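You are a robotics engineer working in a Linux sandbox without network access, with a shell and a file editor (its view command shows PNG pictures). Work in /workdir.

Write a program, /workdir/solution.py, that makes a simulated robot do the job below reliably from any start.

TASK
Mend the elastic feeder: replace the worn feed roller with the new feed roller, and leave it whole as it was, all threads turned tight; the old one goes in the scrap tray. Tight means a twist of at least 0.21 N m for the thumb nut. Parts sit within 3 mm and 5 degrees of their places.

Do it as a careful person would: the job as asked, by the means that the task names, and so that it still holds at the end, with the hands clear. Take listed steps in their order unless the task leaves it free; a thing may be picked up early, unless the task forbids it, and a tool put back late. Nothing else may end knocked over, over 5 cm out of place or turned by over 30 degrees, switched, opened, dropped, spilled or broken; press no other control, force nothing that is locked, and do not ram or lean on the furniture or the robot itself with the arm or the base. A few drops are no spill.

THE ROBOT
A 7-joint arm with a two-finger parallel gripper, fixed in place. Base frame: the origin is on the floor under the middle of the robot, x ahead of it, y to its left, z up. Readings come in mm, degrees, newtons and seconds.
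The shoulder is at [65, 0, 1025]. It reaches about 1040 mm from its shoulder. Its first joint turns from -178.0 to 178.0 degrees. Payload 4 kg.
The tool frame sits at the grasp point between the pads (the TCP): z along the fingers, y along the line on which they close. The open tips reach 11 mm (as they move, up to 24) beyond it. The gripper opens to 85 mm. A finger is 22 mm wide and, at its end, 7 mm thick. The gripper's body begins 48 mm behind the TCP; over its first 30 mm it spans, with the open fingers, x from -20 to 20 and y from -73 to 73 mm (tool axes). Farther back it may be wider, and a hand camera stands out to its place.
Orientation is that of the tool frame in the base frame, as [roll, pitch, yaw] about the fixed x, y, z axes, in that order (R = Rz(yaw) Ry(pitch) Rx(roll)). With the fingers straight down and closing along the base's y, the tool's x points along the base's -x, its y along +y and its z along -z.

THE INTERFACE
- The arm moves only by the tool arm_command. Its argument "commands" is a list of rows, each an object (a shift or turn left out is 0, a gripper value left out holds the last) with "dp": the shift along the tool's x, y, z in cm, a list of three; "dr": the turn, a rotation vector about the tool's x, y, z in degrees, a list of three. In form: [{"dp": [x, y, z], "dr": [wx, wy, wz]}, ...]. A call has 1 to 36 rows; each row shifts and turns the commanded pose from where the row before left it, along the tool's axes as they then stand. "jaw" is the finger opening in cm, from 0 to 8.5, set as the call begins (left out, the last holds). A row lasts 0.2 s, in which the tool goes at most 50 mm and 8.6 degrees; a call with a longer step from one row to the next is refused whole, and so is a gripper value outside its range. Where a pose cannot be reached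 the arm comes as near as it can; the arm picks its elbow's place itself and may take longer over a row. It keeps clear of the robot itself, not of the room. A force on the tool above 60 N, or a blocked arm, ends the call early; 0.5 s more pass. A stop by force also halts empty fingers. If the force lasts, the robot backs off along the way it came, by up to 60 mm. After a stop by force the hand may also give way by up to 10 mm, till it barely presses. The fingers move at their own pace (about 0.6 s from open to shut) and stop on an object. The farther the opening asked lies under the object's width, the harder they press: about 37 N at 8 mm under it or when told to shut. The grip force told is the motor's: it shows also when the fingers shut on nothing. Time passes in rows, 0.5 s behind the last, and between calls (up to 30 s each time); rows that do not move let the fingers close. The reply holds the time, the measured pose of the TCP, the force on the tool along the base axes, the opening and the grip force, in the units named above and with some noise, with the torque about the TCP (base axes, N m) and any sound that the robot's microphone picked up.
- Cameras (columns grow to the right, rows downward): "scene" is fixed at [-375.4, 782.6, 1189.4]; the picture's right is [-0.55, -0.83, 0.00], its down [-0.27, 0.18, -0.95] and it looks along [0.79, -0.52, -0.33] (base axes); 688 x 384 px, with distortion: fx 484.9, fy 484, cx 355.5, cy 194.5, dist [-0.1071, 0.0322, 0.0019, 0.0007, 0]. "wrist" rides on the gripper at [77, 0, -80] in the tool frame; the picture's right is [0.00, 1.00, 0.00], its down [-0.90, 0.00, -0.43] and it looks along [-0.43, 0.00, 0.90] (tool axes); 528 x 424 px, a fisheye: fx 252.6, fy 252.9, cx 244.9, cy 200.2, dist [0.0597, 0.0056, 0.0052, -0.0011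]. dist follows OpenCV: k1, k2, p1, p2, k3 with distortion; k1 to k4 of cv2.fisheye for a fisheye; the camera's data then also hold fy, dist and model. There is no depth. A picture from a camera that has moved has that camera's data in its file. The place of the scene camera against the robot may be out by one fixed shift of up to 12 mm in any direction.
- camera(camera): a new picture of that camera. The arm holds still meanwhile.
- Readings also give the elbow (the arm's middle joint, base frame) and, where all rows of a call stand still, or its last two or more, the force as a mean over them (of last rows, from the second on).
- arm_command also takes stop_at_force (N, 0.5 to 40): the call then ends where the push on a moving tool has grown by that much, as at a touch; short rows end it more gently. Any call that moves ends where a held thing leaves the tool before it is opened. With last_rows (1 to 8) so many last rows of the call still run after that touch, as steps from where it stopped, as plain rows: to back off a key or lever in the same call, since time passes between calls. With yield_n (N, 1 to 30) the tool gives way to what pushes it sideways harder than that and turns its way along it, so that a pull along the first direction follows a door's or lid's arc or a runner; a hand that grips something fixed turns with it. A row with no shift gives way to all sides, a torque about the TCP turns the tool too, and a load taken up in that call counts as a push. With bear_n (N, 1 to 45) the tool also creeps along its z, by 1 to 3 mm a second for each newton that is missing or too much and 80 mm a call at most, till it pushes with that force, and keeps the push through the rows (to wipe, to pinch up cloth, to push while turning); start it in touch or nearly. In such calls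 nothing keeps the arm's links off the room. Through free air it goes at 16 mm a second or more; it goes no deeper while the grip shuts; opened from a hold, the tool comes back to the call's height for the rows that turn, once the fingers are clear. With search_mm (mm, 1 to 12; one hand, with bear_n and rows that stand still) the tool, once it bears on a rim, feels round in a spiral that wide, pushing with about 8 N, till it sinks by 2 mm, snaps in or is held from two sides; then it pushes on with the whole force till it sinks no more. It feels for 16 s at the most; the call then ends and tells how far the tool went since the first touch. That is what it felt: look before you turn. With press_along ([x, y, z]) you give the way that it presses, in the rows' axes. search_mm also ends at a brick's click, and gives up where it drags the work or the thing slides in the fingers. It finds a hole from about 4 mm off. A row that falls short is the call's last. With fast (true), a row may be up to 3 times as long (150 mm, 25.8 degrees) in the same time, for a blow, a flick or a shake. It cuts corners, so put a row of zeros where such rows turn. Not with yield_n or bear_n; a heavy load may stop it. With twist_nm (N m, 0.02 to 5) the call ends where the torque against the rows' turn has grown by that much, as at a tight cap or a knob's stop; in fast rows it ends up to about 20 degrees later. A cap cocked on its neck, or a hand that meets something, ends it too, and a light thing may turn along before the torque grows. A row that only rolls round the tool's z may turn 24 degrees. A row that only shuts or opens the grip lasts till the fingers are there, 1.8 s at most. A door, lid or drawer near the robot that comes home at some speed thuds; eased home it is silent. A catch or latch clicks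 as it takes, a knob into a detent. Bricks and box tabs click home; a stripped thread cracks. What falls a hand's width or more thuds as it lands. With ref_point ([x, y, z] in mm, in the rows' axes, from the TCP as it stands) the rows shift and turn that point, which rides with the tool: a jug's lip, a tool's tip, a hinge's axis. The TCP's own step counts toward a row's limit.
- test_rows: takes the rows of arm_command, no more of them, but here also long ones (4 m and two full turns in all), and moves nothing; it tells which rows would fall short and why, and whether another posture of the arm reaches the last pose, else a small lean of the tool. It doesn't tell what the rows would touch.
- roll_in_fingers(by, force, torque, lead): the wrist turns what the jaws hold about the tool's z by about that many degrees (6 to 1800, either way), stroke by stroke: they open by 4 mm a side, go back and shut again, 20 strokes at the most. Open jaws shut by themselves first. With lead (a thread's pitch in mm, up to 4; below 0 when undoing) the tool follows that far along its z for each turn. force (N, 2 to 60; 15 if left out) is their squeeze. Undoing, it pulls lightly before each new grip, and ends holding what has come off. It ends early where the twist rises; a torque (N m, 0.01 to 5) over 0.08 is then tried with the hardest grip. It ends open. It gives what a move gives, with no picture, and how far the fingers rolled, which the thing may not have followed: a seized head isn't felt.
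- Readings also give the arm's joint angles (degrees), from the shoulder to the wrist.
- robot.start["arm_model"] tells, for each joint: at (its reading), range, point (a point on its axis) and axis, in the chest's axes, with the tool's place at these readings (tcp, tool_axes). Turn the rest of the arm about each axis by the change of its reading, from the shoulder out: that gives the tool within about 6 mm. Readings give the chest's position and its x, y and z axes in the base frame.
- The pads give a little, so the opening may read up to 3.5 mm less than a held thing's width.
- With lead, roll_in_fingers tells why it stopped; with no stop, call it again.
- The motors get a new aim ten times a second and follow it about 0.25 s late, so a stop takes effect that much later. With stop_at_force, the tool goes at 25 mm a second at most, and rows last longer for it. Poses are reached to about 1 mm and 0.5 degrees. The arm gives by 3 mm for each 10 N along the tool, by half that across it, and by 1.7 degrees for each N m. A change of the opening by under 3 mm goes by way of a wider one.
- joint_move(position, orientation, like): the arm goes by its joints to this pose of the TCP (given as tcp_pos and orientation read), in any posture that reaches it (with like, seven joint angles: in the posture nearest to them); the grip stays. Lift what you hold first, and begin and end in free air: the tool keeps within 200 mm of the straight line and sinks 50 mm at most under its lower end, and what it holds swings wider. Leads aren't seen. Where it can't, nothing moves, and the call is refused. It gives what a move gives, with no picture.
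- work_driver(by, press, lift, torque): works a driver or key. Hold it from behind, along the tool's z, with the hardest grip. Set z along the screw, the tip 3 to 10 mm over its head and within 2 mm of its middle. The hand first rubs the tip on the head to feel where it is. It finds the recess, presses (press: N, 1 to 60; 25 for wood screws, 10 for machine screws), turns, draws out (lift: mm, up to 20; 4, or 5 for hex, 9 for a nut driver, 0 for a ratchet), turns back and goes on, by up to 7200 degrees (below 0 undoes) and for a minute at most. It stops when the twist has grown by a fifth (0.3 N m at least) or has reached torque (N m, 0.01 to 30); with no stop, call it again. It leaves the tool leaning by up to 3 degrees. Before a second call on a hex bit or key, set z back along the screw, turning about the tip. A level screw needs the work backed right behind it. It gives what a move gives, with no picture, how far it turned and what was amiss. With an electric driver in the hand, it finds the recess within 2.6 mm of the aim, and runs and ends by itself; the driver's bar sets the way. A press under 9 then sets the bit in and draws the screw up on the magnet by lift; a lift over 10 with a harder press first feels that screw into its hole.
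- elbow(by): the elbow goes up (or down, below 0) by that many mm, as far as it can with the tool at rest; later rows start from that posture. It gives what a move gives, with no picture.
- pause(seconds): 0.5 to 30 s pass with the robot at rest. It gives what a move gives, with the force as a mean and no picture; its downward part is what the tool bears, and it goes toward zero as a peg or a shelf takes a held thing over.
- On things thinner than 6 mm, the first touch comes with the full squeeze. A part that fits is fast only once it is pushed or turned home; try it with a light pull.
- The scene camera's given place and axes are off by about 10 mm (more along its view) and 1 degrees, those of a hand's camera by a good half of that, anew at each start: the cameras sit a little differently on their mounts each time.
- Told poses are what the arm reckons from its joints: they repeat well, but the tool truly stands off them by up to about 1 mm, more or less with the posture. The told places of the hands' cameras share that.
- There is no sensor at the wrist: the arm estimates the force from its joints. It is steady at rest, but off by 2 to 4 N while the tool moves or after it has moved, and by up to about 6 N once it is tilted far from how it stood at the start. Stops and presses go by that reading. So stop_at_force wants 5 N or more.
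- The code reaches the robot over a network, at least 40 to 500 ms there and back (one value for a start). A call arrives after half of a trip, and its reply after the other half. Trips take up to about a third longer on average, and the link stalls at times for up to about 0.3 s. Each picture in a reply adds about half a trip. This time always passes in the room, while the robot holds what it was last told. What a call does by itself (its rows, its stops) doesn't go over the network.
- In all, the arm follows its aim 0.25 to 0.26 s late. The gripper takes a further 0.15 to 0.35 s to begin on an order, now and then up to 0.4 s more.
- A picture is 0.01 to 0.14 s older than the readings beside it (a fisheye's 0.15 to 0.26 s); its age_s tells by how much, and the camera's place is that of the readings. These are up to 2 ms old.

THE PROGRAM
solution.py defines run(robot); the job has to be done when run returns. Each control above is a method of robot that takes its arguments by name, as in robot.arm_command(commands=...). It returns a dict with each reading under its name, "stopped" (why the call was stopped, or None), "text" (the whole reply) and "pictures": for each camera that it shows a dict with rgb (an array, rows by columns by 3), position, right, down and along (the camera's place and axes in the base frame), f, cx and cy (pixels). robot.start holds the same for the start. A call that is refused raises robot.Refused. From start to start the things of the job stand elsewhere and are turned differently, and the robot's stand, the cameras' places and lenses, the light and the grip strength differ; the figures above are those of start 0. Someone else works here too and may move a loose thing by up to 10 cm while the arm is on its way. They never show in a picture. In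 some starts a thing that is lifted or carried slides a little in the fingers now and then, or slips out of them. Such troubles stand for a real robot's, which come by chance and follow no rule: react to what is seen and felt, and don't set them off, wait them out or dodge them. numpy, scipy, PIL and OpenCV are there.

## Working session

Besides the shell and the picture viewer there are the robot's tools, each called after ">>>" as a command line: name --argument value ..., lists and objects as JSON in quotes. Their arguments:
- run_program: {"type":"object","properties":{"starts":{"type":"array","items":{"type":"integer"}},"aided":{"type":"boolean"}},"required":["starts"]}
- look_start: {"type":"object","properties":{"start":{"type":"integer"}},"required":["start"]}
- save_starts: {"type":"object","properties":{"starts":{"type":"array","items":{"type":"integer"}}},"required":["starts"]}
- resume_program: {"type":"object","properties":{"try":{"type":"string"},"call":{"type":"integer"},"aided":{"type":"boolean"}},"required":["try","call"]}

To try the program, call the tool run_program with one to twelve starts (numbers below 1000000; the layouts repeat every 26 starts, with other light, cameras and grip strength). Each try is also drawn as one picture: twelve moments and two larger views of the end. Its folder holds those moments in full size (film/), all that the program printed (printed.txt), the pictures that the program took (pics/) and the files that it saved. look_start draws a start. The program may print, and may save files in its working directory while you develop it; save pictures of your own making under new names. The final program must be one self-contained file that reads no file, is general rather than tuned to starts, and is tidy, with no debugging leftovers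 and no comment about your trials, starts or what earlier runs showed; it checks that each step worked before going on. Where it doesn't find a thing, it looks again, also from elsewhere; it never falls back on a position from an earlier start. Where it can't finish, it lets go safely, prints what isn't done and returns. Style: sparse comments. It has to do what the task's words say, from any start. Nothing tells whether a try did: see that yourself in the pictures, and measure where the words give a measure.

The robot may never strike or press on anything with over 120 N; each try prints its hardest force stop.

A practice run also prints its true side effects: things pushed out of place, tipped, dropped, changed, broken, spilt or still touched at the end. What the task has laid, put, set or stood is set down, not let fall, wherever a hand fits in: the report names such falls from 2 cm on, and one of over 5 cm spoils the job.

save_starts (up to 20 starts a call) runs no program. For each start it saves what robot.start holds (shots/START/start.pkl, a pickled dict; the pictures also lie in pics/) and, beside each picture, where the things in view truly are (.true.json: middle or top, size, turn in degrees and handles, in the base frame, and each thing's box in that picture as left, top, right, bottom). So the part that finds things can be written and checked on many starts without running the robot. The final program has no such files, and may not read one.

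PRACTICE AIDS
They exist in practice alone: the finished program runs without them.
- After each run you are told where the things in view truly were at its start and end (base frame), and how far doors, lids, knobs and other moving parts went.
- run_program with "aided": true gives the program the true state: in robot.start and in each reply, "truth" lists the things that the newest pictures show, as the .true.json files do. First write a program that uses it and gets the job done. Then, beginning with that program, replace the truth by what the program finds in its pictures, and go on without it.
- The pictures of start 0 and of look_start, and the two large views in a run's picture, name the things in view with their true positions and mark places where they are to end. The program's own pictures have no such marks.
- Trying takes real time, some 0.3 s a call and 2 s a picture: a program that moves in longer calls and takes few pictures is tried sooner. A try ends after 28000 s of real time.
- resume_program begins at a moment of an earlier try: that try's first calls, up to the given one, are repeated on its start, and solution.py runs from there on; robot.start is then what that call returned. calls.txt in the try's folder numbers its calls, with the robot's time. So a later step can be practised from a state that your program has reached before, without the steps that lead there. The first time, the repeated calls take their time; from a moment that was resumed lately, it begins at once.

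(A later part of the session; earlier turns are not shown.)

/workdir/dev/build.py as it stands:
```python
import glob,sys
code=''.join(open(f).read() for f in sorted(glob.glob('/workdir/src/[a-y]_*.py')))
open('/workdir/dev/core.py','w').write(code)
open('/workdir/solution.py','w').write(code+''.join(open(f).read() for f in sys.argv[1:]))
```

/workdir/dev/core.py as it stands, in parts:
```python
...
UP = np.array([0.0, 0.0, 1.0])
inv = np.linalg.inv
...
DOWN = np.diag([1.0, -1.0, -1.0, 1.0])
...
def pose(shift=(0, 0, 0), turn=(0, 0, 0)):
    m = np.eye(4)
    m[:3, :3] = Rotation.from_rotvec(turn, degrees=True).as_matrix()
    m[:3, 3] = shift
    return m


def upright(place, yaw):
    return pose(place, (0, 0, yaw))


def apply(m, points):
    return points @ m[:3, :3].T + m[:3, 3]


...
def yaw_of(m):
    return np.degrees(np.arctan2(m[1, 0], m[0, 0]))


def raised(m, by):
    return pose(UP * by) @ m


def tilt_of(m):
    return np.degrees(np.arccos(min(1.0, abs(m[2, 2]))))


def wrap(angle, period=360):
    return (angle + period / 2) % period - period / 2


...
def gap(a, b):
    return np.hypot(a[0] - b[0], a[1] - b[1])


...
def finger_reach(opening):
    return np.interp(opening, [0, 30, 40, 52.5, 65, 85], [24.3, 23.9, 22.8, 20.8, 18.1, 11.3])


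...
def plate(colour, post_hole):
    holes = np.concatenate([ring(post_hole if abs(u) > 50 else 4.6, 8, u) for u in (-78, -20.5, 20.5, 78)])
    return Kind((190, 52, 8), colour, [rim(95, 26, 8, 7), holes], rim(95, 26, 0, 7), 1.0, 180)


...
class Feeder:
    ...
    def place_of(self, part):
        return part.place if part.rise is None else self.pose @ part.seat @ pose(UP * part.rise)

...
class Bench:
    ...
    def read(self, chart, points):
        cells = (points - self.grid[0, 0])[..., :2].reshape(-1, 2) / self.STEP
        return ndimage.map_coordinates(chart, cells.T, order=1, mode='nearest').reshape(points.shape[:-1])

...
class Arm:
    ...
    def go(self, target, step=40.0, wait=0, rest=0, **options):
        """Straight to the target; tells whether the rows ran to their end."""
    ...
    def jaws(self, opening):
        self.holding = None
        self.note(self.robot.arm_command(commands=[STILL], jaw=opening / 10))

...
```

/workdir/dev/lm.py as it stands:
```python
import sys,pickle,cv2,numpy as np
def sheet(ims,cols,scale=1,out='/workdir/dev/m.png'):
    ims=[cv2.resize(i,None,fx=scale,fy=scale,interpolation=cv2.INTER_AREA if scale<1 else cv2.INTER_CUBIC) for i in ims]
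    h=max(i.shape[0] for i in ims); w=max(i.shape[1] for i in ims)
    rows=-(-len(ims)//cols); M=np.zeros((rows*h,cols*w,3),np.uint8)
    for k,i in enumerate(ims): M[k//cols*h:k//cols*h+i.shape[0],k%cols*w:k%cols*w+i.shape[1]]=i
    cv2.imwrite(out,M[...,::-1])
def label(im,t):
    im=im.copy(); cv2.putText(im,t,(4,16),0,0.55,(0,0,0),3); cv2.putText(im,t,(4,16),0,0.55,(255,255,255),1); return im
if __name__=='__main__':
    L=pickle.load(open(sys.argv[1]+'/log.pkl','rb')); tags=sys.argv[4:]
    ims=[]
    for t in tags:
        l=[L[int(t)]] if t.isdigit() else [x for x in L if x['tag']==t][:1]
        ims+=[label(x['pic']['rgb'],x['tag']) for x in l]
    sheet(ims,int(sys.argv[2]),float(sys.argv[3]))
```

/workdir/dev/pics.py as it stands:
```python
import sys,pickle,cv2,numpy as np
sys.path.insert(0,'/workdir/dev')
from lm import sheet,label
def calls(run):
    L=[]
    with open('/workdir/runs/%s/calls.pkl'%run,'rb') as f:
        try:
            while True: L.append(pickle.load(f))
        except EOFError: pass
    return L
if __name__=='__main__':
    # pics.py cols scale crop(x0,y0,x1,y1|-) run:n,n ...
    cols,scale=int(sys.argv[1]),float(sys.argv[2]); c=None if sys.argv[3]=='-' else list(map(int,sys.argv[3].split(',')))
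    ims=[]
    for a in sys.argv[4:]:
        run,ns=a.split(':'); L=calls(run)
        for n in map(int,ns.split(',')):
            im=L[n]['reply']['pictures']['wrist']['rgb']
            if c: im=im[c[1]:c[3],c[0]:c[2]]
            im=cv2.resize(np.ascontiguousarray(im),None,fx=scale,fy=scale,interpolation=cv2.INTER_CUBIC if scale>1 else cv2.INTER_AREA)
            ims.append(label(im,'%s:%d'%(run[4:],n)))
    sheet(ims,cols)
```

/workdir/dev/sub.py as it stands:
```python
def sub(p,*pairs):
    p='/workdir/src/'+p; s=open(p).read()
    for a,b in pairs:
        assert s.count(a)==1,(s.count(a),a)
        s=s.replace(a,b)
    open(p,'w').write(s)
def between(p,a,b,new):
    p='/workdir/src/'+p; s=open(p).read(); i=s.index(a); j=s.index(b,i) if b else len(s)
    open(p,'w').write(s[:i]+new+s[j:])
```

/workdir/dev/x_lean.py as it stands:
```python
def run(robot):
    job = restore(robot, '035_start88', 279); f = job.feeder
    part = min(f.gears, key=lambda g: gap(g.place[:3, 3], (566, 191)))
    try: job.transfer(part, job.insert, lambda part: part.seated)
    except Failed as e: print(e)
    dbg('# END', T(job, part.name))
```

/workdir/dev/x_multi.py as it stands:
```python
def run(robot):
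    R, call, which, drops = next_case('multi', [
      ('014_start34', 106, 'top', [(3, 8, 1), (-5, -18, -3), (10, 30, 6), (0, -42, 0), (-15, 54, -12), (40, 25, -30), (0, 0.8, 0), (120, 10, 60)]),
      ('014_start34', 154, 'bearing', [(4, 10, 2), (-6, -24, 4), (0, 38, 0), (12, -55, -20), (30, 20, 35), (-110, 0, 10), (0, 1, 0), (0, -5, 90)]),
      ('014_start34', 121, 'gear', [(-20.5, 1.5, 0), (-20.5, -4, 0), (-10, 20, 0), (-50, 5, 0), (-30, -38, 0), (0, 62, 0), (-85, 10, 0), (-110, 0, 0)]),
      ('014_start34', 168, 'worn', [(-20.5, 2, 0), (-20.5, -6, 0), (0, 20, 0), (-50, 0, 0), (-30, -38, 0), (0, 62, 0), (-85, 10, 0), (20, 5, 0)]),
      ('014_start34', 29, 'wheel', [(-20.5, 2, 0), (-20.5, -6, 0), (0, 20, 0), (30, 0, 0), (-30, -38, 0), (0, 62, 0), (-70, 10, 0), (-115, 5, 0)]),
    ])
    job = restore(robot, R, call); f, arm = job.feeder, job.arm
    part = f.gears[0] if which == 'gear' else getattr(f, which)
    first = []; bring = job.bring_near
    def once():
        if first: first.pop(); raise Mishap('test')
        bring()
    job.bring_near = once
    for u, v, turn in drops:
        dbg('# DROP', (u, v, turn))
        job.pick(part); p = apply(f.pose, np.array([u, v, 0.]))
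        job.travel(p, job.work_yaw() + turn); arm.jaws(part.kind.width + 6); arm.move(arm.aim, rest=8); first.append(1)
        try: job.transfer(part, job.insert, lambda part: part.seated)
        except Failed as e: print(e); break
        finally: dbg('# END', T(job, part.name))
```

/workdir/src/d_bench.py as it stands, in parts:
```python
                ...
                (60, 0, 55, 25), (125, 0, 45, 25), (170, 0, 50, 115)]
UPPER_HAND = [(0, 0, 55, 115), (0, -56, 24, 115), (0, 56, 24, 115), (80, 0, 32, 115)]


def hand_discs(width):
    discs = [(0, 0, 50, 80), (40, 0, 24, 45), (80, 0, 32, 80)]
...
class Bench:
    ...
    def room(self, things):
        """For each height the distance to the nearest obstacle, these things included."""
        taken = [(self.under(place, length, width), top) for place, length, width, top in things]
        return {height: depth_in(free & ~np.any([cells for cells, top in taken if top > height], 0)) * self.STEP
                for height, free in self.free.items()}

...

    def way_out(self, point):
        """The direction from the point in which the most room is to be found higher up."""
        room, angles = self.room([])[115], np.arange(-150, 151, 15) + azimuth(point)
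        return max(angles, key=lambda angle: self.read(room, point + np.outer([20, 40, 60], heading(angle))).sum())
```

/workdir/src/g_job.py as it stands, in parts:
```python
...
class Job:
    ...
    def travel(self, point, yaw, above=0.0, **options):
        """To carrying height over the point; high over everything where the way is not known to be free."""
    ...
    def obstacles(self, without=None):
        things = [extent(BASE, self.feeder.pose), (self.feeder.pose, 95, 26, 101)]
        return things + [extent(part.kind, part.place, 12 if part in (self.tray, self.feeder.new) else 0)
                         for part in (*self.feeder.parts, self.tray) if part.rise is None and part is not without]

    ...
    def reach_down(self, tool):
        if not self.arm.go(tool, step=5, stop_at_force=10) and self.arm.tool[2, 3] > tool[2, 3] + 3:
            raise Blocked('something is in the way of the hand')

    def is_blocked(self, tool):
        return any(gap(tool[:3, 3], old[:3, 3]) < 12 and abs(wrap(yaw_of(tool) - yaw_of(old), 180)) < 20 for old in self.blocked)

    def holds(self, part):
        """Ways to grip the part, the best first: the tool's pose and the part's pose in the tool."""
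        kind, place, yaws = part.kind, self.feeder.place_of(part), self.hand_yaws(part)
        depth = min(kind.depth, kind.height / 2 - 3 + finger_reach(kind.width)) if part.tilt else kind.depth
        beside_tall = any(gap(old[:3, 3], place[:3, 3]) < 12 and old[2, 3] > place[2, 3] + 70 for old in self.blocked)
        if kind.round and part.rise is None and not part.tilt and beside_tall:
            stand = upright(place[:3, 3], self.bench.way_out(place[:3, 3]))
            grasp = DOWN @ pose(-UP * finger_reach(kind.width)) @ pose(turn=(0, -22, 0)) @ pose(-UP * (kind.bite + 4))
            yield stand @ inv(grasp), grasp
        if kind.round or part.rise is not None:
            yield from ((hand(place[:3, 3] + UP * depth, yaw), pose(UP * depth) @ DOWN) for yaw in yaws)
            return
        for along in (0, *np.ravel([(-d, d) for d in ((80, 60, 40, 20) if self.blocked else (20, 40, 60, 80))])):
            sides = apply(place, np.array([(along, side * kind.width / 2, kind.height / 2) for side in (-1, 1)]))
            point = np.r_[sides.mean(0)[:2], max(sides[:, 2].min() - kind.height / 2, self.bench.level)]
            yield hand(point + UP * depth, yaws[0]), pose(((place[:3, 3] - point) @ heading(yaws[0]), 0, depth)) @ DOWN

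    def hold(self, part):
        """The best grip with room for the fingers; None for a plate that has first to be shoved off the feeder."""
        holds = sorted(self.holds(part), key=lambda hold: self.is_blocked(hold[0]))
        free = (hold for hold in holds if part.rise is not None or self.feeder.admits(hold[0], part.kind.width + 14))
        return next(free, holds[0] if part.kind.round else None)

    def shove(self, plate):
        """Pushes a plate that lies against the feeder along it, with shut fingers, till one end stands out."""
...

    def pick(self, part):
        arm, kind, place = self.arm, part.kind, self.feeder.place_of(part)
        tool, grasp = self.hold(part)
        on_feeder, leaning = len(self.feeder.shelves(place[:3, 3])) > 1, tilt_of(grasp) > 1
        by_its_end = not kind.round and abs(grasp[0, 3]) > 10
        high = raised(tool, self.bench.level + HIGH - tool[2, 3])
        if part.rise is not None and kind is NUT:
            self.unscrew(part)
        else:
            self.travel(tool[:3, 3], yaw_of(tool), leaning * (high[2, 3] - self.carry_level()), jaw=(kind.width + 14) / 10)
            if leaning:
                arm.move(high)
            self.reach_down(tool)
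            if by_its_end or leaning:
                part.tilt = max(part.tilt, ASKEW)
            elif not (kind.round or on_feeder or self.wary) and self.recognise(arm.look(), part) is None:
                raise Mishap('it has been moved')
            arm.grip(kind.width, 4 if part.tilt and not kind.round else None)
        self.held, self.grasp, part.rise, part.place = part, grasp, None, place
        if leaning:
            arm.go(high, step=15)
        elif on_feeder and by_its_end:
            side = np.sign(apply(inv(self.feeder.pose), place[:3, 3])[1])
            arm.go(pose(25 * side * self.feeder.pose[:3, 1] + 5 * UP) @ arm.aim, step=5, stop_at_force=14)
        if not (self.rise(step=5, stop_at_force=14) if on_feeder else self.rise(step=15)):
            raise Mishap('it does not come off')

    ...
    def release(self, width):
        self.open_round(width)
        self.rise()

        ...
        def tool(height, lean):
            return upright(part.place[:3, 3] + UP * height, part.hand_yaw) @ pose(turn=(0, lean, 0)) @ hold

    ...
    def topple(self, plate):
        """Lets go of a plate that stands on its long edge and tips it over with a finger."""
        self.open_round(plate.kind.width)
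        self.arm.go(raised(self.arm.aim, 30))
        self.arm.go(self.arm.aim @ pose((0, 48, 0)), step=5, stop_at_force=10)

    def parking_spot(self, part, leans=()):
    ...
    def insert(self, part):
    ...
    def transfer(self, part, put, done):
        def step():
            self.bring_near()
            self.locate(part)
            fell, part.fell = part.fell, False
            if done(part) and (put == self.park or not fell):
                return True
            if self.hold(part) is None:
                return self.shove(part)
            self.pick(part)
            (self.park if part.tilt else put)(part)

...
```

```bash
cd /workdir; dev/story.sh 036; grep -v "vantages\|passable\|recover" runs/036_start88/dbg.txt | cut -c1-190 | sed -n 1,75p
```

```text
q.70/.28; !!24 gear: something is in the way of the hand; q.74/.45; found@37 r- t0/0; !!42 gear: something is in the way of the hand; q.70/.34; found@57 r- t0/0; !!62 gear: something is in the way of the hand; q.70/.48; found@76 r- t0/0; !!79 gear: the arm met something; q.71/.54; found@91 r- t0/0; !!96 gear: something is in the way of the hand; q.73/.45; found@110 r- t0/0; !!115 gear: something is in the way of the hand; q.73/.35; found@128 r- t0/0; grip39; q.73; found@154 r- t0/0; grip39; feel; found@168 r0.0 t0/0; END [' [167. -24.   7.] tilt 0 yaw 30', ' [20.  1. 65.] tilt 0 yaw 7']; 
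     # recognise gear q0.00 NONE 
     # recognise gear q0.00 NONE 
     # recognise gear q0.00 NONE 
     # recognise gear q0.00 NONE 
     # ranked 0.45 ['[483. 181. 706.] 3 q0.70', '[512.  62. 700.] 3 q0.28']
     # recognise gear q0.78 [480.3 181.  706.4] true [480.0, 180.0, 710.0] err [0.3 1.  2.4] yaw -96.0/174.0 tilt 0 
 19 714 pick/travel/move n=5 [481.8, 210.8, 1028.0] [179.9, -0.3, 68.0] F [0.4, -2.2, 0.1] w 54.2 j7 18   
 20 715 pick/travel/move n=1 [479.9, 181.5, 1028.0] [179.9, -0.4, 68.0] F [-0.5, -2.5, 0.1] w 54.2 j7 21   
 21 723 pick/travel/move n=7 jaw=5.4 sf=15 [479.7, 182.4, 846.9] [179.5, -0.1, 68.0] F [-3.3, 0.7, 3.2] w 54.2 j7 9   
 22 725 pick/travel/move n=3 jaw=5.4 sf=15 [481.2, 180.7, 843.7] [-179.6, -0.2, 68.5] F [-1.8, -0.2, 0.0] w 54.2 j7 10   
 23 726 pick/travel/move n=3 jaw=5.4 sf=15 [480.3, 180.2, 845.7] [-180.0, 0.1, 68.5] F [-1.0, -0.5, -1.6] w 54.2 j7 10   
 24 728 pick/reach_down n=23 sf=10 [480.2, 180.8, 823.7] [179.4, 0.1, 68.3] F [-1.3, -1.7, -0.8] w 54.2 j7 8 stopped in row 7: the force on the tool changed by as much as was asked; the comm
!!!!! gear: something is in the way of the hand; trying again
     # ranked 0.45 ['[480. 180. 703.] 3 q0.74', '[352. 250. 711.] 6 q0.45']
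     # find_near True gear rise None tilt 0 true [480.0, 180.0, 710.0] err [ 0.   0.1 -0.7] yaw -96.0/-104.5 tilt 0 (11s)
 38 748 pick/travel/move n=4 [429.4, 244.6, 1028.6] [-180.0, -0.1, 68.4] F [-0.8, -1.1, -2.1] w 54.2 j7 11   
 39 749 pick/travel/move n=4 [479.7, 179.4, 1028.0] [180.0, -0.3, 98.2] F [-1.0, -0.5, -0.5] w 54.2 j7 47   
 40 758 pick/travel/move n=7 jaw=5.4 sf=15 [479.5, 180.6, 847.3] [179.6, 0.4, 98.4] F [-3.5, -1.9, 3.7] w 54.2 j7 35   
 41 759 pick/travel/move n=3 jaw=5.4 sf=15 [479.8, 180.4, 845.6] [179.9, 0.2, 98.3] F [-2.9, -0.7, 3.9] w 54.2 j7 35   
 42 761 pick/reach_down n=24 sf=10 [479.7, 180.1, 823.1] [179.7, 0.3, 98.0] F [-3.6, -1.1, -0.8] w 54.2 j7 34 stopped in row 7: the force on the tool changed by as much as was asked; the com
!!!!! gear: something is in the way of the hand; trying again
     # ranked 0.45 ['[480. 180. 703.] 3 q0.70', '[337. 250. 705.] 9 q0.34']
     # find_near True gear rise None tilt 0 true [480.0, 180.0, 710.0] err [-0.1 -0.2 -0.7] yaw -96.0/-109.8 tilt 0 (12s)
 58 783 pick/travel/move n=4 [429.3, 244.1, 1028.9] [179.6, -0.2, 68.3] F [-2.0, -2.1, -1.8] w 54.2 j7 11   
 59 785 pick/travel/move n=8 [480.9, 180.0, 1028.9] [179.8, 0.3, 128.5] F [-1.5, -1.2, -0.6] w 54.2 j7 72   
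 60 794 pick/travel/move n=7 jaw=5.4 sf=15 [479.8, 180.3, 848.9] [-179.9, 0.3, 128.4] F [-3.7, 0.8, 4.9] w 55.0 j7 61   
 61 795 pick/travel/move n=3 jaw=5.4 sf=15 [480.6, 179.7, 844.5] [-179.9, 0.0, 128.1] F [-3.7, 0.9, 3.4] w 55.0 j7 61   
 62 796 pick/reach_down n=24 sf=10 [480.7, 179.0, 842.6] [179.9, 0.1, 128.1] F [-1.7, -2.4, -0.5] w 54.2 j7 61 stopped in row 3: the force on the tool changed by as much as was asked; the co
!!!!! gear: something is in the way of the hand; trying again
     # ranked 0.45 ['[480. 181. 704.] 3 q0.70', '[353. 252. 714.] 6 q0.48']
     # find_near True gear rise None tilt 0 true [480.0, 180.0, 710.0] err [-0.1  0.6 -0.7] yaw -96.0/-75.3 tilt 0 (11s)
 77 818 pick/travel/move n=4 [428.9, 243.1, 1028.9] [-179.9, -0.1, 68.5] F [-0.2, -1.0, -1.7] w 54.2 j7 12   
 78 820 pick/travel/move n=4 [480.3, 179.4, 1028.1] [-179.7, 0.0, 38.5] F [-1.5, -1.6, -0.9] w 54.2 j7 -4   
 79 827 pick/travel/move n=7 jaw=5.4 sf=15 [479.1, 181.3, 880.1] [179.8, 0.0, 38.2] F [-1.4, -0.9, -1.4] w 54.2 j7 -12 stopped in row 5: the force on the tool changed by as much as was asked
!!!!! gear: the arm met something; trying again
     # ranked 0.45 ['[480. 180. 703.] 2 q0.71', '[355. 252. 717.] 6 q0.54']
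     # find_near True gear rise None tilt 0 true [480.0, 180.0, 710.0] err [-0.2 -0.4 -0.7] yaw -96.0/-74.8 tilt 0 (10s)
 92 846 pick/travel/move n=4 [429.6, 243.9, 1029.4] [-179.8, 0.0, 68.4] F [-1.8, -1.3, -1.0] w 54.2 j7 12   
 93 848 pick/travel/move n=8 [479.8, 179.5, 1028.6] [-179.8, 0.3, 8.1] F [-2.3, -2.2, -1.5] w 54.2 j7 -31   
 94 856 pick/travel/move n=7 jaw=5.4 sf=15 [478.3, 180.2, 847.7] [180.0, 0.3, 8.2] F [-2.4, -0.7, 2.6] w 55.0 j7 -39   
 95 858 pick/travel/move n=3 jaw=5.4 sf=15 [480.6, 179.1, 844.6] [-179.7, -0.2, 8.4] F [-0.1, 1.1, 0.9] w 54.2 j7 -39   
 96 859 pick/reach_down n=24 sf=10 [480.6, 179.5, 840.7] [180.0, -0.3, 8.2] F [-1.1, 0.6, -0.4] w 54.2 j7 -40 stopped in row 3: the force on the tool changed by as much as was asked; the com
!!!!! gear: something is in the way of the hand; trying again
     # ranked 0.45 ['[480. 180. 703.] 3 q0.73', '[353. 251. 713.] 6 q0.45']
     # find_near True gear rise None tilt 0 true [480.0, 180.0, 710.0] err [-0.2 -0.2 -0.7] yaw -96.0/-107.7 tilt 0 (11s)
111 881 pick/travel/move n=4 [429.2, 243.7, 1030.3] [-179.9, 0.0, 68.2] F [-0.9, -1.1, -0.3] w 54.2 j7 12   
112 882 pick/travel/move n=1 [429.0, 244.2, 1027.6] [-179.8, 0.1, 68.2] F [-0.6, -1.4, 0.2] w 54.2 j7 12   
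113 884 pick/travel/move n=11 [480.4, 180.5, 1027.3] [179.7, 0.0, -21.7] F [0.8, -1.3, 0.0] w 54.2 j7 -57   
114 893 pick/travel/move n=7 jaw=5.4 sf=15 [480.2, 179.5, 844.6] [179.7, 0.0, -21.6] F [-2.0, -1.6, -1.1] w 54.2 j7 -65   
115 896 pick/reach_down n=24 sf=10 [480.0, 179.4, 807.4] [179.7, 0.0, -21.6] F [1.0, -1.1, 0.0] w 54.2 j7 -66 stopped in row 10: the force on the tool changed by as much as was asked; the co
!!!!! gear: something is in the way of the hand; trying again
     # ranked 0.45 ['[480. 180. 703.] 2 q0.73', '[338. 251. 705.] 7 q0.35']
     # find_near True gear rise None tilt 0 true [480.0, 180.0, 710.0] err [-0.3 -0.7 -0.7] yaw -96.0/-111.1 tilt 0 (11s)
129 917 pick/travel/move n=4 [429.3, 244.4, 1028.3] [179.8, -0.1, 68.3] F [-0.5, 0.1, -0.4] w 54.2 j7 13   
130 921 pick/travel/move n=4 jaw=5.4 sf=15 [481.2, 187.9, 1028.5] [-180.0, -0.1, 83.4] F [-1.7, -1.3, -0.3] w 54.2 j7 35   
131 923 pick/move n=5 [481.6, 188.5, 1027.8] [-179.9, 22.4, 83.3] F [0.0, -1.9, 0.6] w 54.2 j7 28   
132 931 pick/reach_down n=36 sf=10 [481.2, 189.0, 849.5] [-179.9, 22.4, 83.4] F [-0.8, -1.6, 0.2] w 54.2 j7 16   
133 936 pick/reach_down n=24 sf=10 [481.7, 189.7, 729.3] [-179.9, 22.4, 83.4] F [0.0, -0.4, 0.4] w 54.2 j7 10   
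134 938 pick/grip/jaws n=1 jaw=3.1 [481.5, 189.4, 730.1] [-179.9, 22.4, 83.3] F [0.3, -0.9, -0.9] w 39.4 j7 10   
135 943 pick n=20 [481.5, 189.9, 1028.1] [-180.0, 22.2, 83.3] F [0.6, -1.0, -1.2] w 39.4 j7 28   
     # spot [616.6 247.  703.3] 42 cost 363 
     # spot [466.6 432.  703.3] 27 cost 133 
136 946 park/travel/move n=10 [467.0, 434.1, 1026.9] [179.6, 0.1, 26.7] F [-1.7, -1.1, -0.5] w 39.4 j7 -34   
137 947 park/travel/move n=1 [465.8, 432.2, 1027.8] [-179.9, 0.2, 26.8] F [-1.2, -1.2, -0.3] w 39.4 j7 -33   
138 949 park/travel/move n=6 [465.8, 432.6, 885.4] [-179.8, 0.1, 26.8] F [-1.2, -2.3, -0.6] w 39.4 j7 -39   
139 pic park/look/look
140 950 park/set_down/move n=1 [473.2, 436.9, 885.5] [-179.8, 0.2, 26.8] F [-1.8, 1.3, -1.3] w 39.4 j7 -38   
141 951 park/set_down/move n=1 [473.9, 434.8, 885.1] [-179.8, -0.3, 26.8] F [-0.4, 0.4, -2.3] w 39.4 j7 -38   
142 958 park/set_down n=29 sf=9 [474.9, 436.0, 743.7] [179.8, 21.7, 26.3] F [-1.6, -2.4, -0.6] w 39.4 j7 -26   
143 960 park/set_down/lower n=8 sf=5 [474.8, 435.9, 730.1] [179.8, 21.8, 26.4] F [-1.9, -2.1, 0.5] w 39.4 j7 -26 stopped in row 8: the force on the tool changed by as much as was asked; the 
     # lower left 0.2 
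144 962 park/release/open_round n=5 jaw=5.4 [475.0, 435.9, 730.2] [179.8, 21.7, 26.4] F [-1.6, -2.3, -0.5] w 54.2 j7 -26   
145 963 park/release/rise n=3 [474.8, 435.6, 846.9] [179.8, 21.6, 26.4] F [-0.9, -3.1, -0.5] w 54.2 j7 -25   
     # track True q0.65 [381.9 511.9 703.3] -108.4 true [382.0, 512.0, 754.0] err [-0.1 -0.1 -0.2] yaw -108.0/-108.4 tilt 0 
     # track True q0.73 [381.8 512.  703.3] -108.4 true [382.0, 512.0, 754.0] err [-0.2  0.  -0.2] yaw -108.0/-108.4 tilt 0 
```

```bash
cd /workdir; python - <<'E'
import sys; sys.path.insert(0,'dev')
from sub import *
between('d_bench.py','''
    def way_out(self, point):''',None,'')
sub('d_bench.py',
('''(80, 0, 32, 115)]
''','''(80, 0, 32, 115)]
SLANT = 22.0            # the hand's lean away from something tall
SLANTED_HAND = [(100, 0, 32, 25), (45, 0, 55, 115), (45, -56, 24, 115), (45, 56, 24, 115), (0, -36, 16, 25), (0, 36, 16, 25)]
'''))
sub('g_job.py',
('''        return any(gap(tool[:3, 3], old[:3, 3]) < 12 and abs(wrap(yaw_of(tool) - yaw_of(old), 180)) < 20 for old in self.blocked)
''','''        return any(gap(tool[:3, 3], old[:3, 3]) < 12 and abs(wrap(yaw_of(tool) - yaw_of(old), 180)) < 20
                   and abs(tilt_of(tool) - tilt_of(old)) < 10 for old in self.blocked)
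'''),
('''            stand = upright(place[:3, 3], self.bench.way_out(place[:3, 3]))
            grasp = DOWN @ pose(-UP * finger_reach(kind.width)) @ pose(turn=(0, -22, 0)) @ pose(-UP * (kind.bite + 4))
            yield stand @ inv(grasp), grasp
''','''            crowding = partial(self.bench.crowding, self.bench.room(self.obstacles(part)), place[None, :3, 3], discs=SLANTED_HAND)
            grasp = DOWN @ pose(-UP * finger_reach(kind.width)) @ pose(turn=(0, -SLANT, 0)) @ pose(-UP * (kind.bite + 4))
            yield upright(place[:3, 3], min(yaws, key=crowding)) @ inv(grasp), grasp
'''))
E
tail -5 src/d_bench.py; python dev/build.py dev/harness.py dev/x_lean.py
```

```text
    def open_near(self, point, yaw):
        """The nearest point over which the hand has room at carrying height."""
        points = point + ground_grid((0, 0), 140, 10).reshape(-1, 3)
        margins = self.margins(self.room([]), points, yaw, UPPER_HAND).min(0)
        return points[np.argmin(norm(points - point, axis=1) + 20 * np.maximum(3 - margins, 0))]
```

>>> resume_program --try "035_start88" --call 279 --aided true

```text
start 88: the program ran to its end; ended at 833 s after 74 calls; force stops 0; side effects: none; picture: runs/037_start88/film.png
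truly, at the start (base frame, mm): elastic feeder base middle [382.0, 513.0, 754.0], turned -109.0 degrees; feed roller middle [506.0, 424.0, 719.0], turned -10.0 degrees; pinch roller middle [375.0, 493.0, 735.0], turned -109.0 degrees; bearing plate middle [382.0, 513.0, 758.0], turned -109.0 degrees; top plate middle [382.0, 513.0, 781.0], turned -109.0 degrees; hand wheel middle [388.0, 532.0, 794.0], turned -109.0 degrees; thumb nut middle [407.0, 586.0, 792.0], turned -109.0 degrees; thumb nut middle [357.0, 439.0, 792.0], turned -109.0 degrees; worn feed roller middle [388.0, 532.0, 735.0], turned -109.0 degrees; scrap top [359.0, 253.0, 708.0], turned 120.0 degrees; scrap tray middle [359.0, 253.0, 720.0], turned 120.0 degrees
truly, at the end (base frame, mm): elastic feeder base middle [382.0, 512.0, 754.0], turned -108.0 degrees; feed roller middle [389.0, 532.0, 735.0], turned 3.0 degrees; pinch roller middle [376.0, 493.0, 735.0], turned -108.0 degrees; bearing plate middle [383.0, 512.0, 758.0], turned -108.0 degrees; gear middle [307.0, 361.0, 710.0], turned 102.0 degrees; gear middle [376.0, 493.0, 768.0], turned -115.0 degrees; top plate middle [482.0, 317.0, 708.0], turned -48.0 degrees; hand wheel middle [488.0, 506.0, 713.0], turned 130.0 degrees; thumb nut middle [307.0, 608.0, 711.0], turned 23.0 degrees; thumb nut middle [299.0, 550.0, 711.0], turned 164.0 degrees; worn feed roller middle [358.0, 254.0, 723.0], turned -110.0 degrees; scrap top [359.0, 253.0, 708.0], turned 120.0 degrees; scrap tray middle [359.0, 253.0, 720.0], turned 120.0 degrees; poly mailer middle [748.0, 630.0, 734.0], its own corners [[872.0, 424.0, 733.0], [890.0, 823.0, 735.0], [623.0, 837.0, 733.0], [605.0, 437.0, 733.0]], 100% lying open; iron plug middle [420.0, 890.0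, 725.0], turned 90.0 degrees; banded mailer bundle middle [750.0, 630.0, 718.0], turned 86.0 degrees
gear: something is in the way of the hand; trying again
```

```bash
cd /workdir; python - <<'E'
s=open('dev/x_multi.py').read()
s=s.replace("'014_start34', 106","'035_start80', 107").replace("'014_start34', 154","'035_start89', 148").replace("'014_start34', 121","'035_start80', 121").replace("'014_start34', 168","'035_start89', 163").replace("'014_start34', 29","'035_start80', 30")
open('dev/x_multi.py','w').write(s)
E
echo 0 > dev/case_multi.txt; python dev/build.py dev/harness.py dev/x_multi.py
```

```text
(no output)
```

>>> resume_program --try "035_start80" --call 107 --aided true

```text
start 80: the program ran to its end; ended at 553 s after 89 calls; force stops 0; side effects: none; picture: runs/038_start80/film.png
truly, at the start (base frame, mm): elastic feeder base middle [429.0, -402.0, 754.0], turned 151.0 degrees; feed roller middle [97.0, -411.0, 719.0], turned 179.0 degrees; pinch roller middle [412.0, -392.0, 735.0], turned 151.0 degrees; bearing plate middle [429.0, -402.0, 758.0], turned 151.0 degrees; gear middle [447.0, -412.0, 768.0], turned 151.0 degrees; gear middle [412.0, -392.0, 768.0], turned 158.0 degrees; top plate middle [429.0, -402.0, 781.0], turned 151.0 degrees; hand wheel middle [447.0, -412.0, 794.0], turned 151.0 degrees; thumb nut middle [497.0, -440.0, 792.0], turned 151.0 degrees; thumb nut middle [361.0, -364.0, 792.0], turned 151.0 degrees; worn feed roller middle [447.0, -412.0, 735.0], turned 151.0 degrees; scrap top [215.0, -455.0, 708.0], turned 100.0 degrees
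truly, at the end (base frame, mm): elastic feeder base middle [429.0, -402.0, 754.0], turned 151.0 degrees; feed roller middle [97.0, -411.0, 719.0], turned 179.0 degrees; pinch roller middle [411.0, -392.0, 735.0], turned 151.0 degrees; bearing plate middle [429.0, -402.0, 758.0], turned 151.0 degrees; gear middle [447.0, -412.0, 768.0], turned 151.0 degrees; gear middle [411.0, -392.0, 768.0], turned 157.0 degrees; top plate middle [370.0, -497.0, 730.0], turned 136.0 degrees; hand wheel middle [539.0, -347.0, 713.0], turned -150.0 degrees; thumb nut middle [259.0, -337.0, 711.0], turned 102.0 degrees; thumb nut middle [489.0, -301.0, 711.0], turned 165.0 degrees; worn feed roller middle [447.0, -412.0, 735.0], turned 151.0 degrees; scrap top [215.0, -455.0, 708.0], turned 100.0 degrees
top plate: test; trying again
top plate: it slid in the fingers; trying again
the top plate is not to be found
```

```bash
cd /workdir; dev/story.sh 038
```

```text
DROP (3, 8, 1); grip52; q.74/.35; found@18 r- t55/55; NO ROOM; shove; q.80/.42; found@33 r- t18/18; along -80; grip52; !!40 top plate: it slid in the fingers; topple; q.38/.35; q; NOTFOUND@65 r- t0/90; survey; q.14/.12; q; survey; q.15/.14; q; !!89 the top plate is not to be found; END [' [  5. 113.  26.] tilt 90 yaw -16']; 
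```

```bash
cd /workdir; sed -n '/^ *34 /,/^ *66 /p' runs/038_start80/dbg.txt | cut -c1-260; python dev/pics.py 3 0.85 - 038_start80:33,$(grep " pic " runs/038_start80/dbg.txt | awk '$1>33 && $1<66 {printf "%s,",$1}' | sed 's/,$//')
```

```text
 34 430 pick/travel/move n=4 [505.8, -534.6, 885.8] [-179.8, 0.1, -34.5] F [1.8, -0.6, 1.3] w 66.0 j7 5   
 35 431 pick/travel/move n=1 [504.2, -535.9, 887.8] [180.0, -0.1, -34.5] F [-0.1, -0.7, 1.1] w 66.0 j7 5   
 36 431 pick/travel/move n=1 [504.5, -534.8, 887.2] [179.9, -0.1, -34.0] F [0.7, -0.6, 1.7] w 66.0 j7 5   
 37 433 pick/travel/move n=3 jaw=6.6 [504.9, -534.8, 846.7] [-180.0, -0.1, -34.0] F [1.7, -0.6, 0.8] w 66.0 j7 3   
 38 438 pick/reach_down n=24 sf=10 [504.8, -535.3, 727.1] [-180.0, -0.1, -34.0] F [-0.8, 1.5, 0.9] w 66.0 j7 -0   
 39 440 pick/grip/jaws n=1 jaw=0.0 [504.9, -535.1, 726.9] [179.9, -0.1, -33.9] F [0.4, -0.3, 1.8] w 51.5 j7 -0   
 40 441 pick/rise n=11 [504.4, -535.0, 759.4] [179.9, -0.2, -33.9] F [2.1, -1.5, 0.3] w 9.9 j7 0 stopped in row 4: the held thing left the tool; the commanded pose is now the measured one  
!!!!! top plate: it slid in the fingers; trying again
 41 447 recover/rise n=25 sf=20 [505.1, -534.1, 884.8] [179.9, -0.5, -33.9] F [1.2, -0.5, -1.7] w 8.1 j7 5   
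     # spot [ 370.5 -496.3  704.5] -44 cost 255 
 42 449 park/travel/move n=6 [370.0, -495.0, 884.8] [179.8, 0.0, -43.4] F [1.2, 0.5, -3.5] w 8.1 j7 -12   
 43 451 park/travel/move n=3 [370.8, -497.1, 884.4] [-179.6, -0.2, -43.9] F [2.0, -0.1, -0.8] w 8.1 j7 -12   
 44 pic park/look/look
 45 452 park/set_down/move n=3 [429.0, -552.5, 884.1] [-179.8, -0.1, -43.9] F [3.4, 0.6, -1.1] w 8.1 j7 -4   
 46 457 recover/park/set_down n=24 sf=9 [429.0, -551.6, 764.3] [-179.8, 0.4, -43.9] F [0.9, -1.1, 0.6] w 8.1 j7 -8   
 47 459 park/set_down/lower n=18 sf=5 [428.7, -552.2, 759.1] [-179.7, 0.3, -44.0] F [3.0, -0.3, 1.3] w 8.1 j7 -8 stopped in row 5: the force on the tool changed by as much as was asked; the commanded pose now lies on the row's line,   
     # lower left 32.7 
 48 461 park/topple/open_round n=5 jaw=6.6 [428.9, -551.9, 759.4] [-179.8, -0.1, -43.9] F [3.4, -0.7, 1.5] w 66.3 j7 -9   
 49 462 recover/park/topple n=1 [429.0, -551.8, 788.7] [-179.8, -0.1, -44.0] F [0.4, -1.3, -1.2] w 66.3 j7 -8   
 50 465 recover/park/topple n=10 sf=10 [394.6, -586.8, 788.7] [-179.8, -0.1, -43.9] F [1.1, 0.2, 0.2] w 66.3 j7 -2   
 51 466 park/release/open_round n=5 jaw=6.6 [395.1, -586.8, 790.2] [-179.8, -0.1, -43.9] F [0.7, 0.3, 0.3] w 66.3 j7 -2   
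 52 468 park/release/rise n=2 [394.9, -586.5, 846.2] [-179.8, -0.1, -43.9] F [0.9, 2.4, 0.5] w 66.3 j7 -0   
     # passable NO 
 53 470 vantages/travel/move n=5 [394.4, -586.8, 1028.2] [179.4, -3.4, -43.9] F [0.7, 0.9, 1.0] w 66.3 j7 10   
 54 471 vantages/travel/move n=1 [396.0, -587.0, 1030.3] [178.9, -3.4, -43.5] F [-0.4, -3.0, -0.3] w 66.3 j7 10   
 55 473 vantages/travel/move n=3 [371.5, -496.9, 1029.9] [179.8, -0.4, -44.0] F [1.3, -0.8, 0.6] w 66.3 j7 -6   
 56 475 vantages/travel/move n=7 jaw=6.6 [371.5, -497.2, 847.7] [-180.0, -0.2, -43.9] F [1.1, 0.7, 1.3] w 66.3 j7 -14   
 57 pic vantages/look/look
     # track True q0.77 [ 430.  -401.4  704.5] 151.4 true [429.0, -402.0, 754.0] err [1.  0.6 1. ] yaw 151.0/151.4 tilt 0 
 58 477 vantages/travel/move n=4 jaw=6.6 [371.2, -496.8, 927.6] [-180.0, -0.2, -43.9] F [1.3, 1.8, 0.9] w 66.3 j7 -11   
 59 pic vantages/look/look
     # track True q0.67 [ 429.7 -401.3  704.5] 151.3 true [429.0, -402.0, 754.0] err [0.7 0.7 1. ] yaw 151.0/151.3 tilt 0 
 60 478 vantages/travel/move n=2 [326.6, -524.3, 928.0] [-180.0, -0.2, -43.9] F [1.5, -1.4, 0.8] w 66.3 j7 -5   
 61 479 vantages/travel/move n=1 [325.1, -522.7, 926.3] [179.8, -0.1, -44.0] F [0.8, -0.5, 0.4] w 66.3 j7 -6   
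 62 480 vantages/travel/move n=3 jaw=6.6 [325.6, -522.8, 886.4] [179.9, 0.2, -43.9] F [2.3, 0.8, -0.2] w 66.3 j7 -7   
 63 pic vantages/look/look
     # track True q0.72 [ 429.6 -401.2  704.5] 151.3 true [429.0, -402.0, 754.0] err [0.6 0.8 1. ] yaw 151.0/151.3 tilt 0 
 64 482 vantages/travel/move n=5 jaw=6.6 [415.5, -449.5, 886.3] [179.9, 0.2, -43.9] F [1.0, -1.1, 0.6] w 66.3 j7 -20   
 65 pic vantages/look/look
     # track True q0.60 [ 430.  -401.6  704.5] 151.3 true [429.0, -402.0, 754.0] err [1.  0.4 1. ] yaw 151.0/151.3 tilt 0 
     # ranked 0.45 ['[ 418. -422.  736.] 78 q0.38', '[ 418. -429.  725.] 21 q0.35']
     # ranked 0.5 []
     # find_near False top plate rise None tilt 0 true [370.0, -497.0, 730.0] err - yaw 136.0/-44.0 tilt 90 (44s)
 66 514 locate/survey/move n=4 [416.0, -449.0, 1023.7] [179.9, 0.2, -43.9] F [-0.1, 1.7, 0.6] w 66.3 j7 -14   
```

View /workdir/dev/m.png

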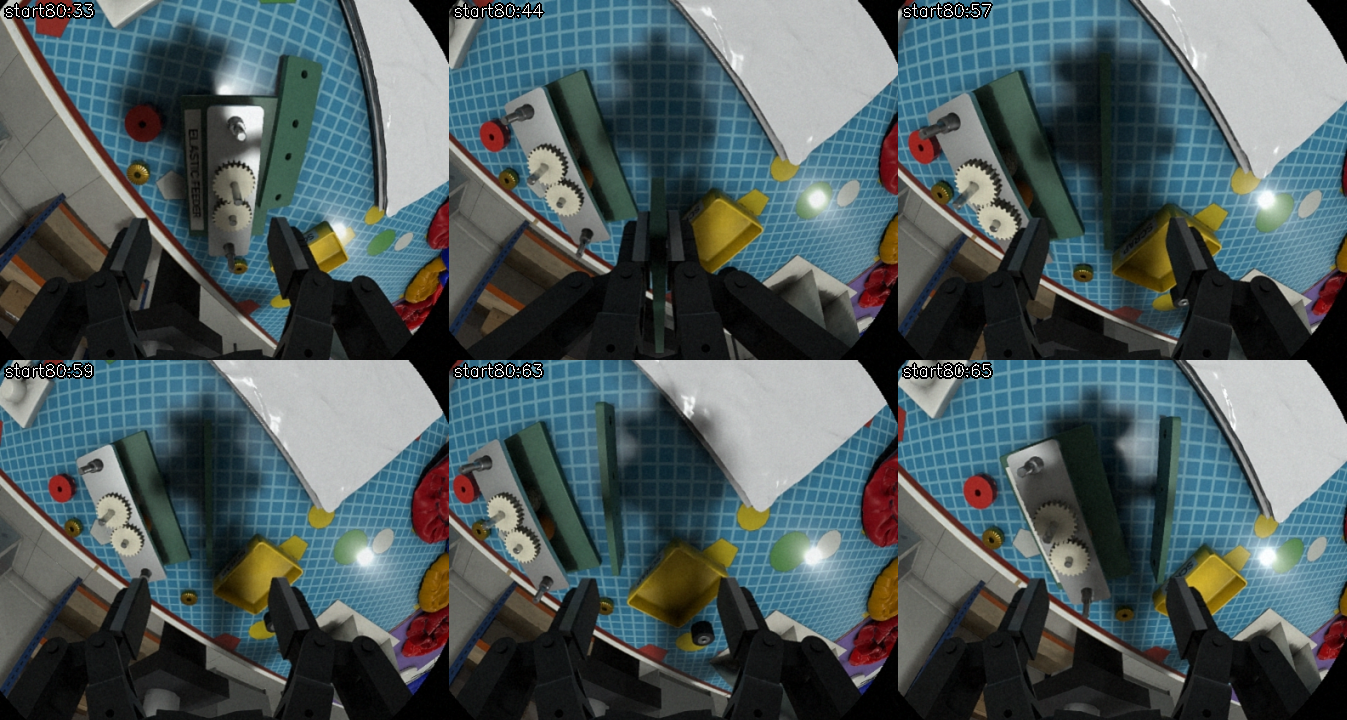

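```bash
cd /workdir; python - <<'E'
import sys; sys.path.insert(0,'dev')
from sub import *
sub('g_job.py',
('''        self.arm.go(raised(self.arm.aim, 30))
        self.arm.go(self.arm.aim @ pose((0, 48, 0)), step=5, stop_at_force=10)
''','''        self.arm.go(raised(self.arm.aim, self.bench.level + 38 + finger_reach(self.arm.width) - self.arm.aim[2, 3]), step=10)
        self.arm.go(self.arm.aim @ pose((0, 48, 0)), step=5, stop_at_force=10)
'''),
('''        elif on_feeder and by_its_end:
            side = np.sign(apply(inv(self.feeder.pose), place[:3, 3])[1])
            arm.go(pose(25 * side * self.feeder.pose[:3, 1] + 5 * UP) @ arm.aim, step=5, stop_at_force=14)
''',''),
('''    def pick(self, part):
        arm, kind, place = self.arm, part.kind, self.feeder.place_of(part)
        tool, grasp = self.hold(part)
''','''    def drag(self, plate, tool):
        """Takes a plate that leans on the feeder by its end and draws it clear, so that it lies flat."""
        arm, middle, (along, across) = self.arm, plate.place[:3, 3], tool[:3, :2].T * (1, 1, 0)
        shift = (20 * along * np.sign(along @ (tool[:3, 3] - middle))
                 + 38 * across * np.sign(across @ (middle - self.feeder.pose[:3, 3])))
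        self.travel(tool[:3, 3], yaw_of(tool), jaw=(plate.kind.width + 14) / 10)
        self.reach_down(tool)
        arm.jaws(plate.kind.width * np.cos(np.radians(plate.tilt)) - 2)
        arm.go(pose(shift + UP) @ tool, step=5, stop_at_force=14)
        plate.place, self.wary = pose((arm.aim - tool)[:3, 3]) @ plate.place, True
        self.release(plate.kind.width)

    def pick(self, part):
        arm, kind, place = self.arm, part.kind, self.feeder.place_of(part)
        tool, grasp = self.hold(part)
'''),
('''            if self.hold(part) is None:
                return self.shove(part)
''','''            hold = self.hold(part)
            if hold is None:
                return self.shove(part)
            if part.tilt and abs(hold[1][0, 3]) > 30 and hold[0][2, 3] < self.bench.level + 45:
                return self.drag(part, hold[0])
'''))
E
echo 0 > dev/case_multi.txt; python dev/build.py dev/harness.py dev/x_multi.py
```

```text
(no output)
```

>>> resume_program --try "035_start80" --call 107 --aided true

```text
start 80: the program ran to its end; ended at 690 s after 156 calls; force stops 0; side effects: ef lid on the floor; picture: runs/039_start80/film.png
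truly, at the start (base frame, mm): elastic feeder base middle [429.0, -402.0, 754.0], turned 151.0 degrees; feed roller middle [97.0, -411.0, 719.0], turned 179.0 degrees; pinch roller middle [412.0, -392.0, 735.0], turned 151.0 degrees; bearing plate middle [429.0, -402.0, 758.0], turned 151.0 degrees; gear middle [447.0, -412.0, 768.0], turned 151.0 degrees; gear middle [412.0, -392.0, 768.0], turned 158.0 degrees; top plate middle [429.0, -402.0, 781.0], turned 151.0 degrees; hand wheel middle [447.0, -412.0, 794.0], turned 151.0 degrees; thumb nut middle [497.0, -440.0, 792.0], turned 151.0 degrees; thumb nut middle [361.0, -364.0, 792.0], turned 151.0 degrees; worn feed roller middle [447.0, -412.0, 735.0], turned 151.0 degrees; scrap top [215.0, -455.0, 708.0], turned 100.0 degrees
truly, at the end (base frame, mm): elastic feeder base middle [429.0, -402.0, 754.0], turned 151.0 degrees; feed roller middle [97.0, -411.0, 719.0], turned 179.0 degrees; pinch roller middle [411.0, -392.0, 735.0], turned 151.0 degrees; bearing plate middle [429.0, -403.0, 758.0], turned 151.0 degrees; gear middle [447.0, -412.0, 768.0], turned 151.0 degrees; gear middle [411.0, -393.0, 768.0], turned 159.0 degrees; top plate middle [310.0, -74.0, 4.0], turned -128.0 degrees; hand wheel middle [521.0, -322.0, 713.0], turned -157.0 degrees; thumb nut middle [259.0, -337.0, 711.0], turned 102.0 degrees; thumb nut middle [489.0, -301.0, 711.0], turned 165.0 degrees; worn feed roller middle [447.0, -412.0, 735.0], turned 151.0 degrees; scrap top [215.0, -455.0, 708.0], turned 100.0 degrees
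top plate: test; trying again
top plate: test; trying again
the top plate is not to be found
```

```bash
cd /workdir; dev/story.sh 039
```

```text
DROP (3, 8, 1); grip52; q.74/.36; found@18 r- t59/59; NO ROOM; shove; q.77/.39; found@33 r- t16/16; along -80; q.68/.35; found@54 r- t0/0; grip52; feel; found@71 r0.0 t0/0; END [' [ 2.  1. 76.] tilt 0 yaw -0']; 
DROP (-5, -18, -3); grip52; q.76/.39; q.76/.38; found@98 r- t12/168; NO ROOM; shove; q.79/.37; found@115 r- t7/173; along 80; q.21/.20; q; NOTFOUND@132 r- t7/0 err[ 115.4 -187.2  715. ]; survey; q; survey; q; !!156 the top plate is not to be found; END [' [ 260. -231. -701.] tilt 0 yaw 80']; 
```

```bash
cd /workdir; sed -n '/^ *98 /,/^ *126 /p' runs/039_start80/dbg.txt | grep -v "vantages/travel\|track" | cut -c1-230; python dev/pics.py 3 0.85 - 039_start80:$(grep " pic " runs/039_start80/dbg.txt | awk '$1>93 && $1<133 {printf "%s\n",$1}' | sed -n '2p;4p;5p;7p;8p;9p' | paste -sd,)
```

```text
 98 pic vantages/look/look
     # ranked 0.45 ['[ 473. -330.  716.] 12 q0.76', '[ 423. -302.  712.] 10 q0.38']
     # find_near True top plate rise None tilt 12 true [472.0, -331.0, 719.0] err - yaw 151.0/-29.0 tilt 168 (22s)
     # hold NO ROOM 
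     # passable NO 
 99 558 shove/travel/move n=4 [504.4, -272.3, 1029.8] [179.9, -0.4, -28.9] F [1.1, -2.1, 0.5] w 66.3 j7 -25   
100 562 shove/travel/move n=11 [579.7, -389.8, 1030.2] [179.7, 0.0, 61.5] F [2.3, 1.7, 2.2] w 66.3 j7 86   
     # passable NO 
101 570 shove/travel/move n=7 jaw=0 sf=15 [579.6, -390.4, 847.2] [179.8, 0.2, 61.5] F [1.1, 0.8, 3.2] w 0.0 j7 71   
102 576 shove/reach_down n=24 sf=10 [579.7, -390.4, 731.8] [179.8, 0.2, 61.5] F [2.4, 0.3, 1.6] w 0.0 j7 68   
103 579 shove n=15 sf=15 [518.1, -357.1, 732.1] [179.7, 0.2, 61.5] F [2.7, -0.5, 1.0] w 0.0 j7 58   
104 580 shove n=1 [531.0, -363.4, 731.7] [179.8, 0.1, 61.5] F [0.3, -1.7, 0.4] w 0.0 j7 60   
105 581 shove/rise n=3 [530.5, -363.2, 847.8] [179.8, 0.2, 61.5] F [0.7, -0.5, 1.6] w 0.0 j7 63   
108 pic vantages/look/look
110 pic vantages/look/look
113 pic vantages/look/look
115 pic vantages/look/look
     # ranked 0.45 ['[ 425. -304.  714.] 7 q0.79', '[ 375. -277.  710.] 7 q0.37']
     # find_near True top plate rise None tilt 7 true [424.0, -305.0, 717.0] err - yaw 151.0/-28.6 tilt 173 (12s)
     # hold along 80 
116 597 drag/travel/move n=3 [355.3, -265.8, 887.0] [179.7, 0.2, -28.8] F [1.2, -0.1, 0.5] w 66.3 j7 -31   
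117 598 drag/travel/move n=3 jaw=6.6 [355.5, -265.4, 846.4] [179.7, 0.4, -28.8] F [1.7, 0.4, 0.9] w 66.3 j7 -35   
118 604 drag/reach_down n=24 sf=10 [354.7, -265.5, 726.4] [179.8, 0.4, -28.9] F [3.0, -0.5, 0.3] w 66.3 j7 -47   
119 605 drag/jaws n=1 jaw=4.96 [354.7, -265.6, 726.3] [179.8, 0.4, -28.9] F [1.9, 0.5, 0.3] w 52.5 j7 -47   
120 607 drag n=9 sf=14 [355.7, -222.9, 727.2] [179.7, 0.4, -29.0] F [-0.2, -2.6, 3.0] w 52.5 j7 -57   
121 609 drag/release/open_round n=5 jaw=6.6 [355.7, -223.2, 728.3] [179.7, 0.4, -28.9] F [0.5, -1.0, 1.1] w 66.0 j7 -57  {'heard': 'thud'} 
122 610 drag/release/rise n=3 [355.8, -223.0, 846.2] [179.6, 0.2, -28.9] F [1.3, -1.8, 1.6] w 66.0 j7 -41   
125 pic vantages/look/look
```

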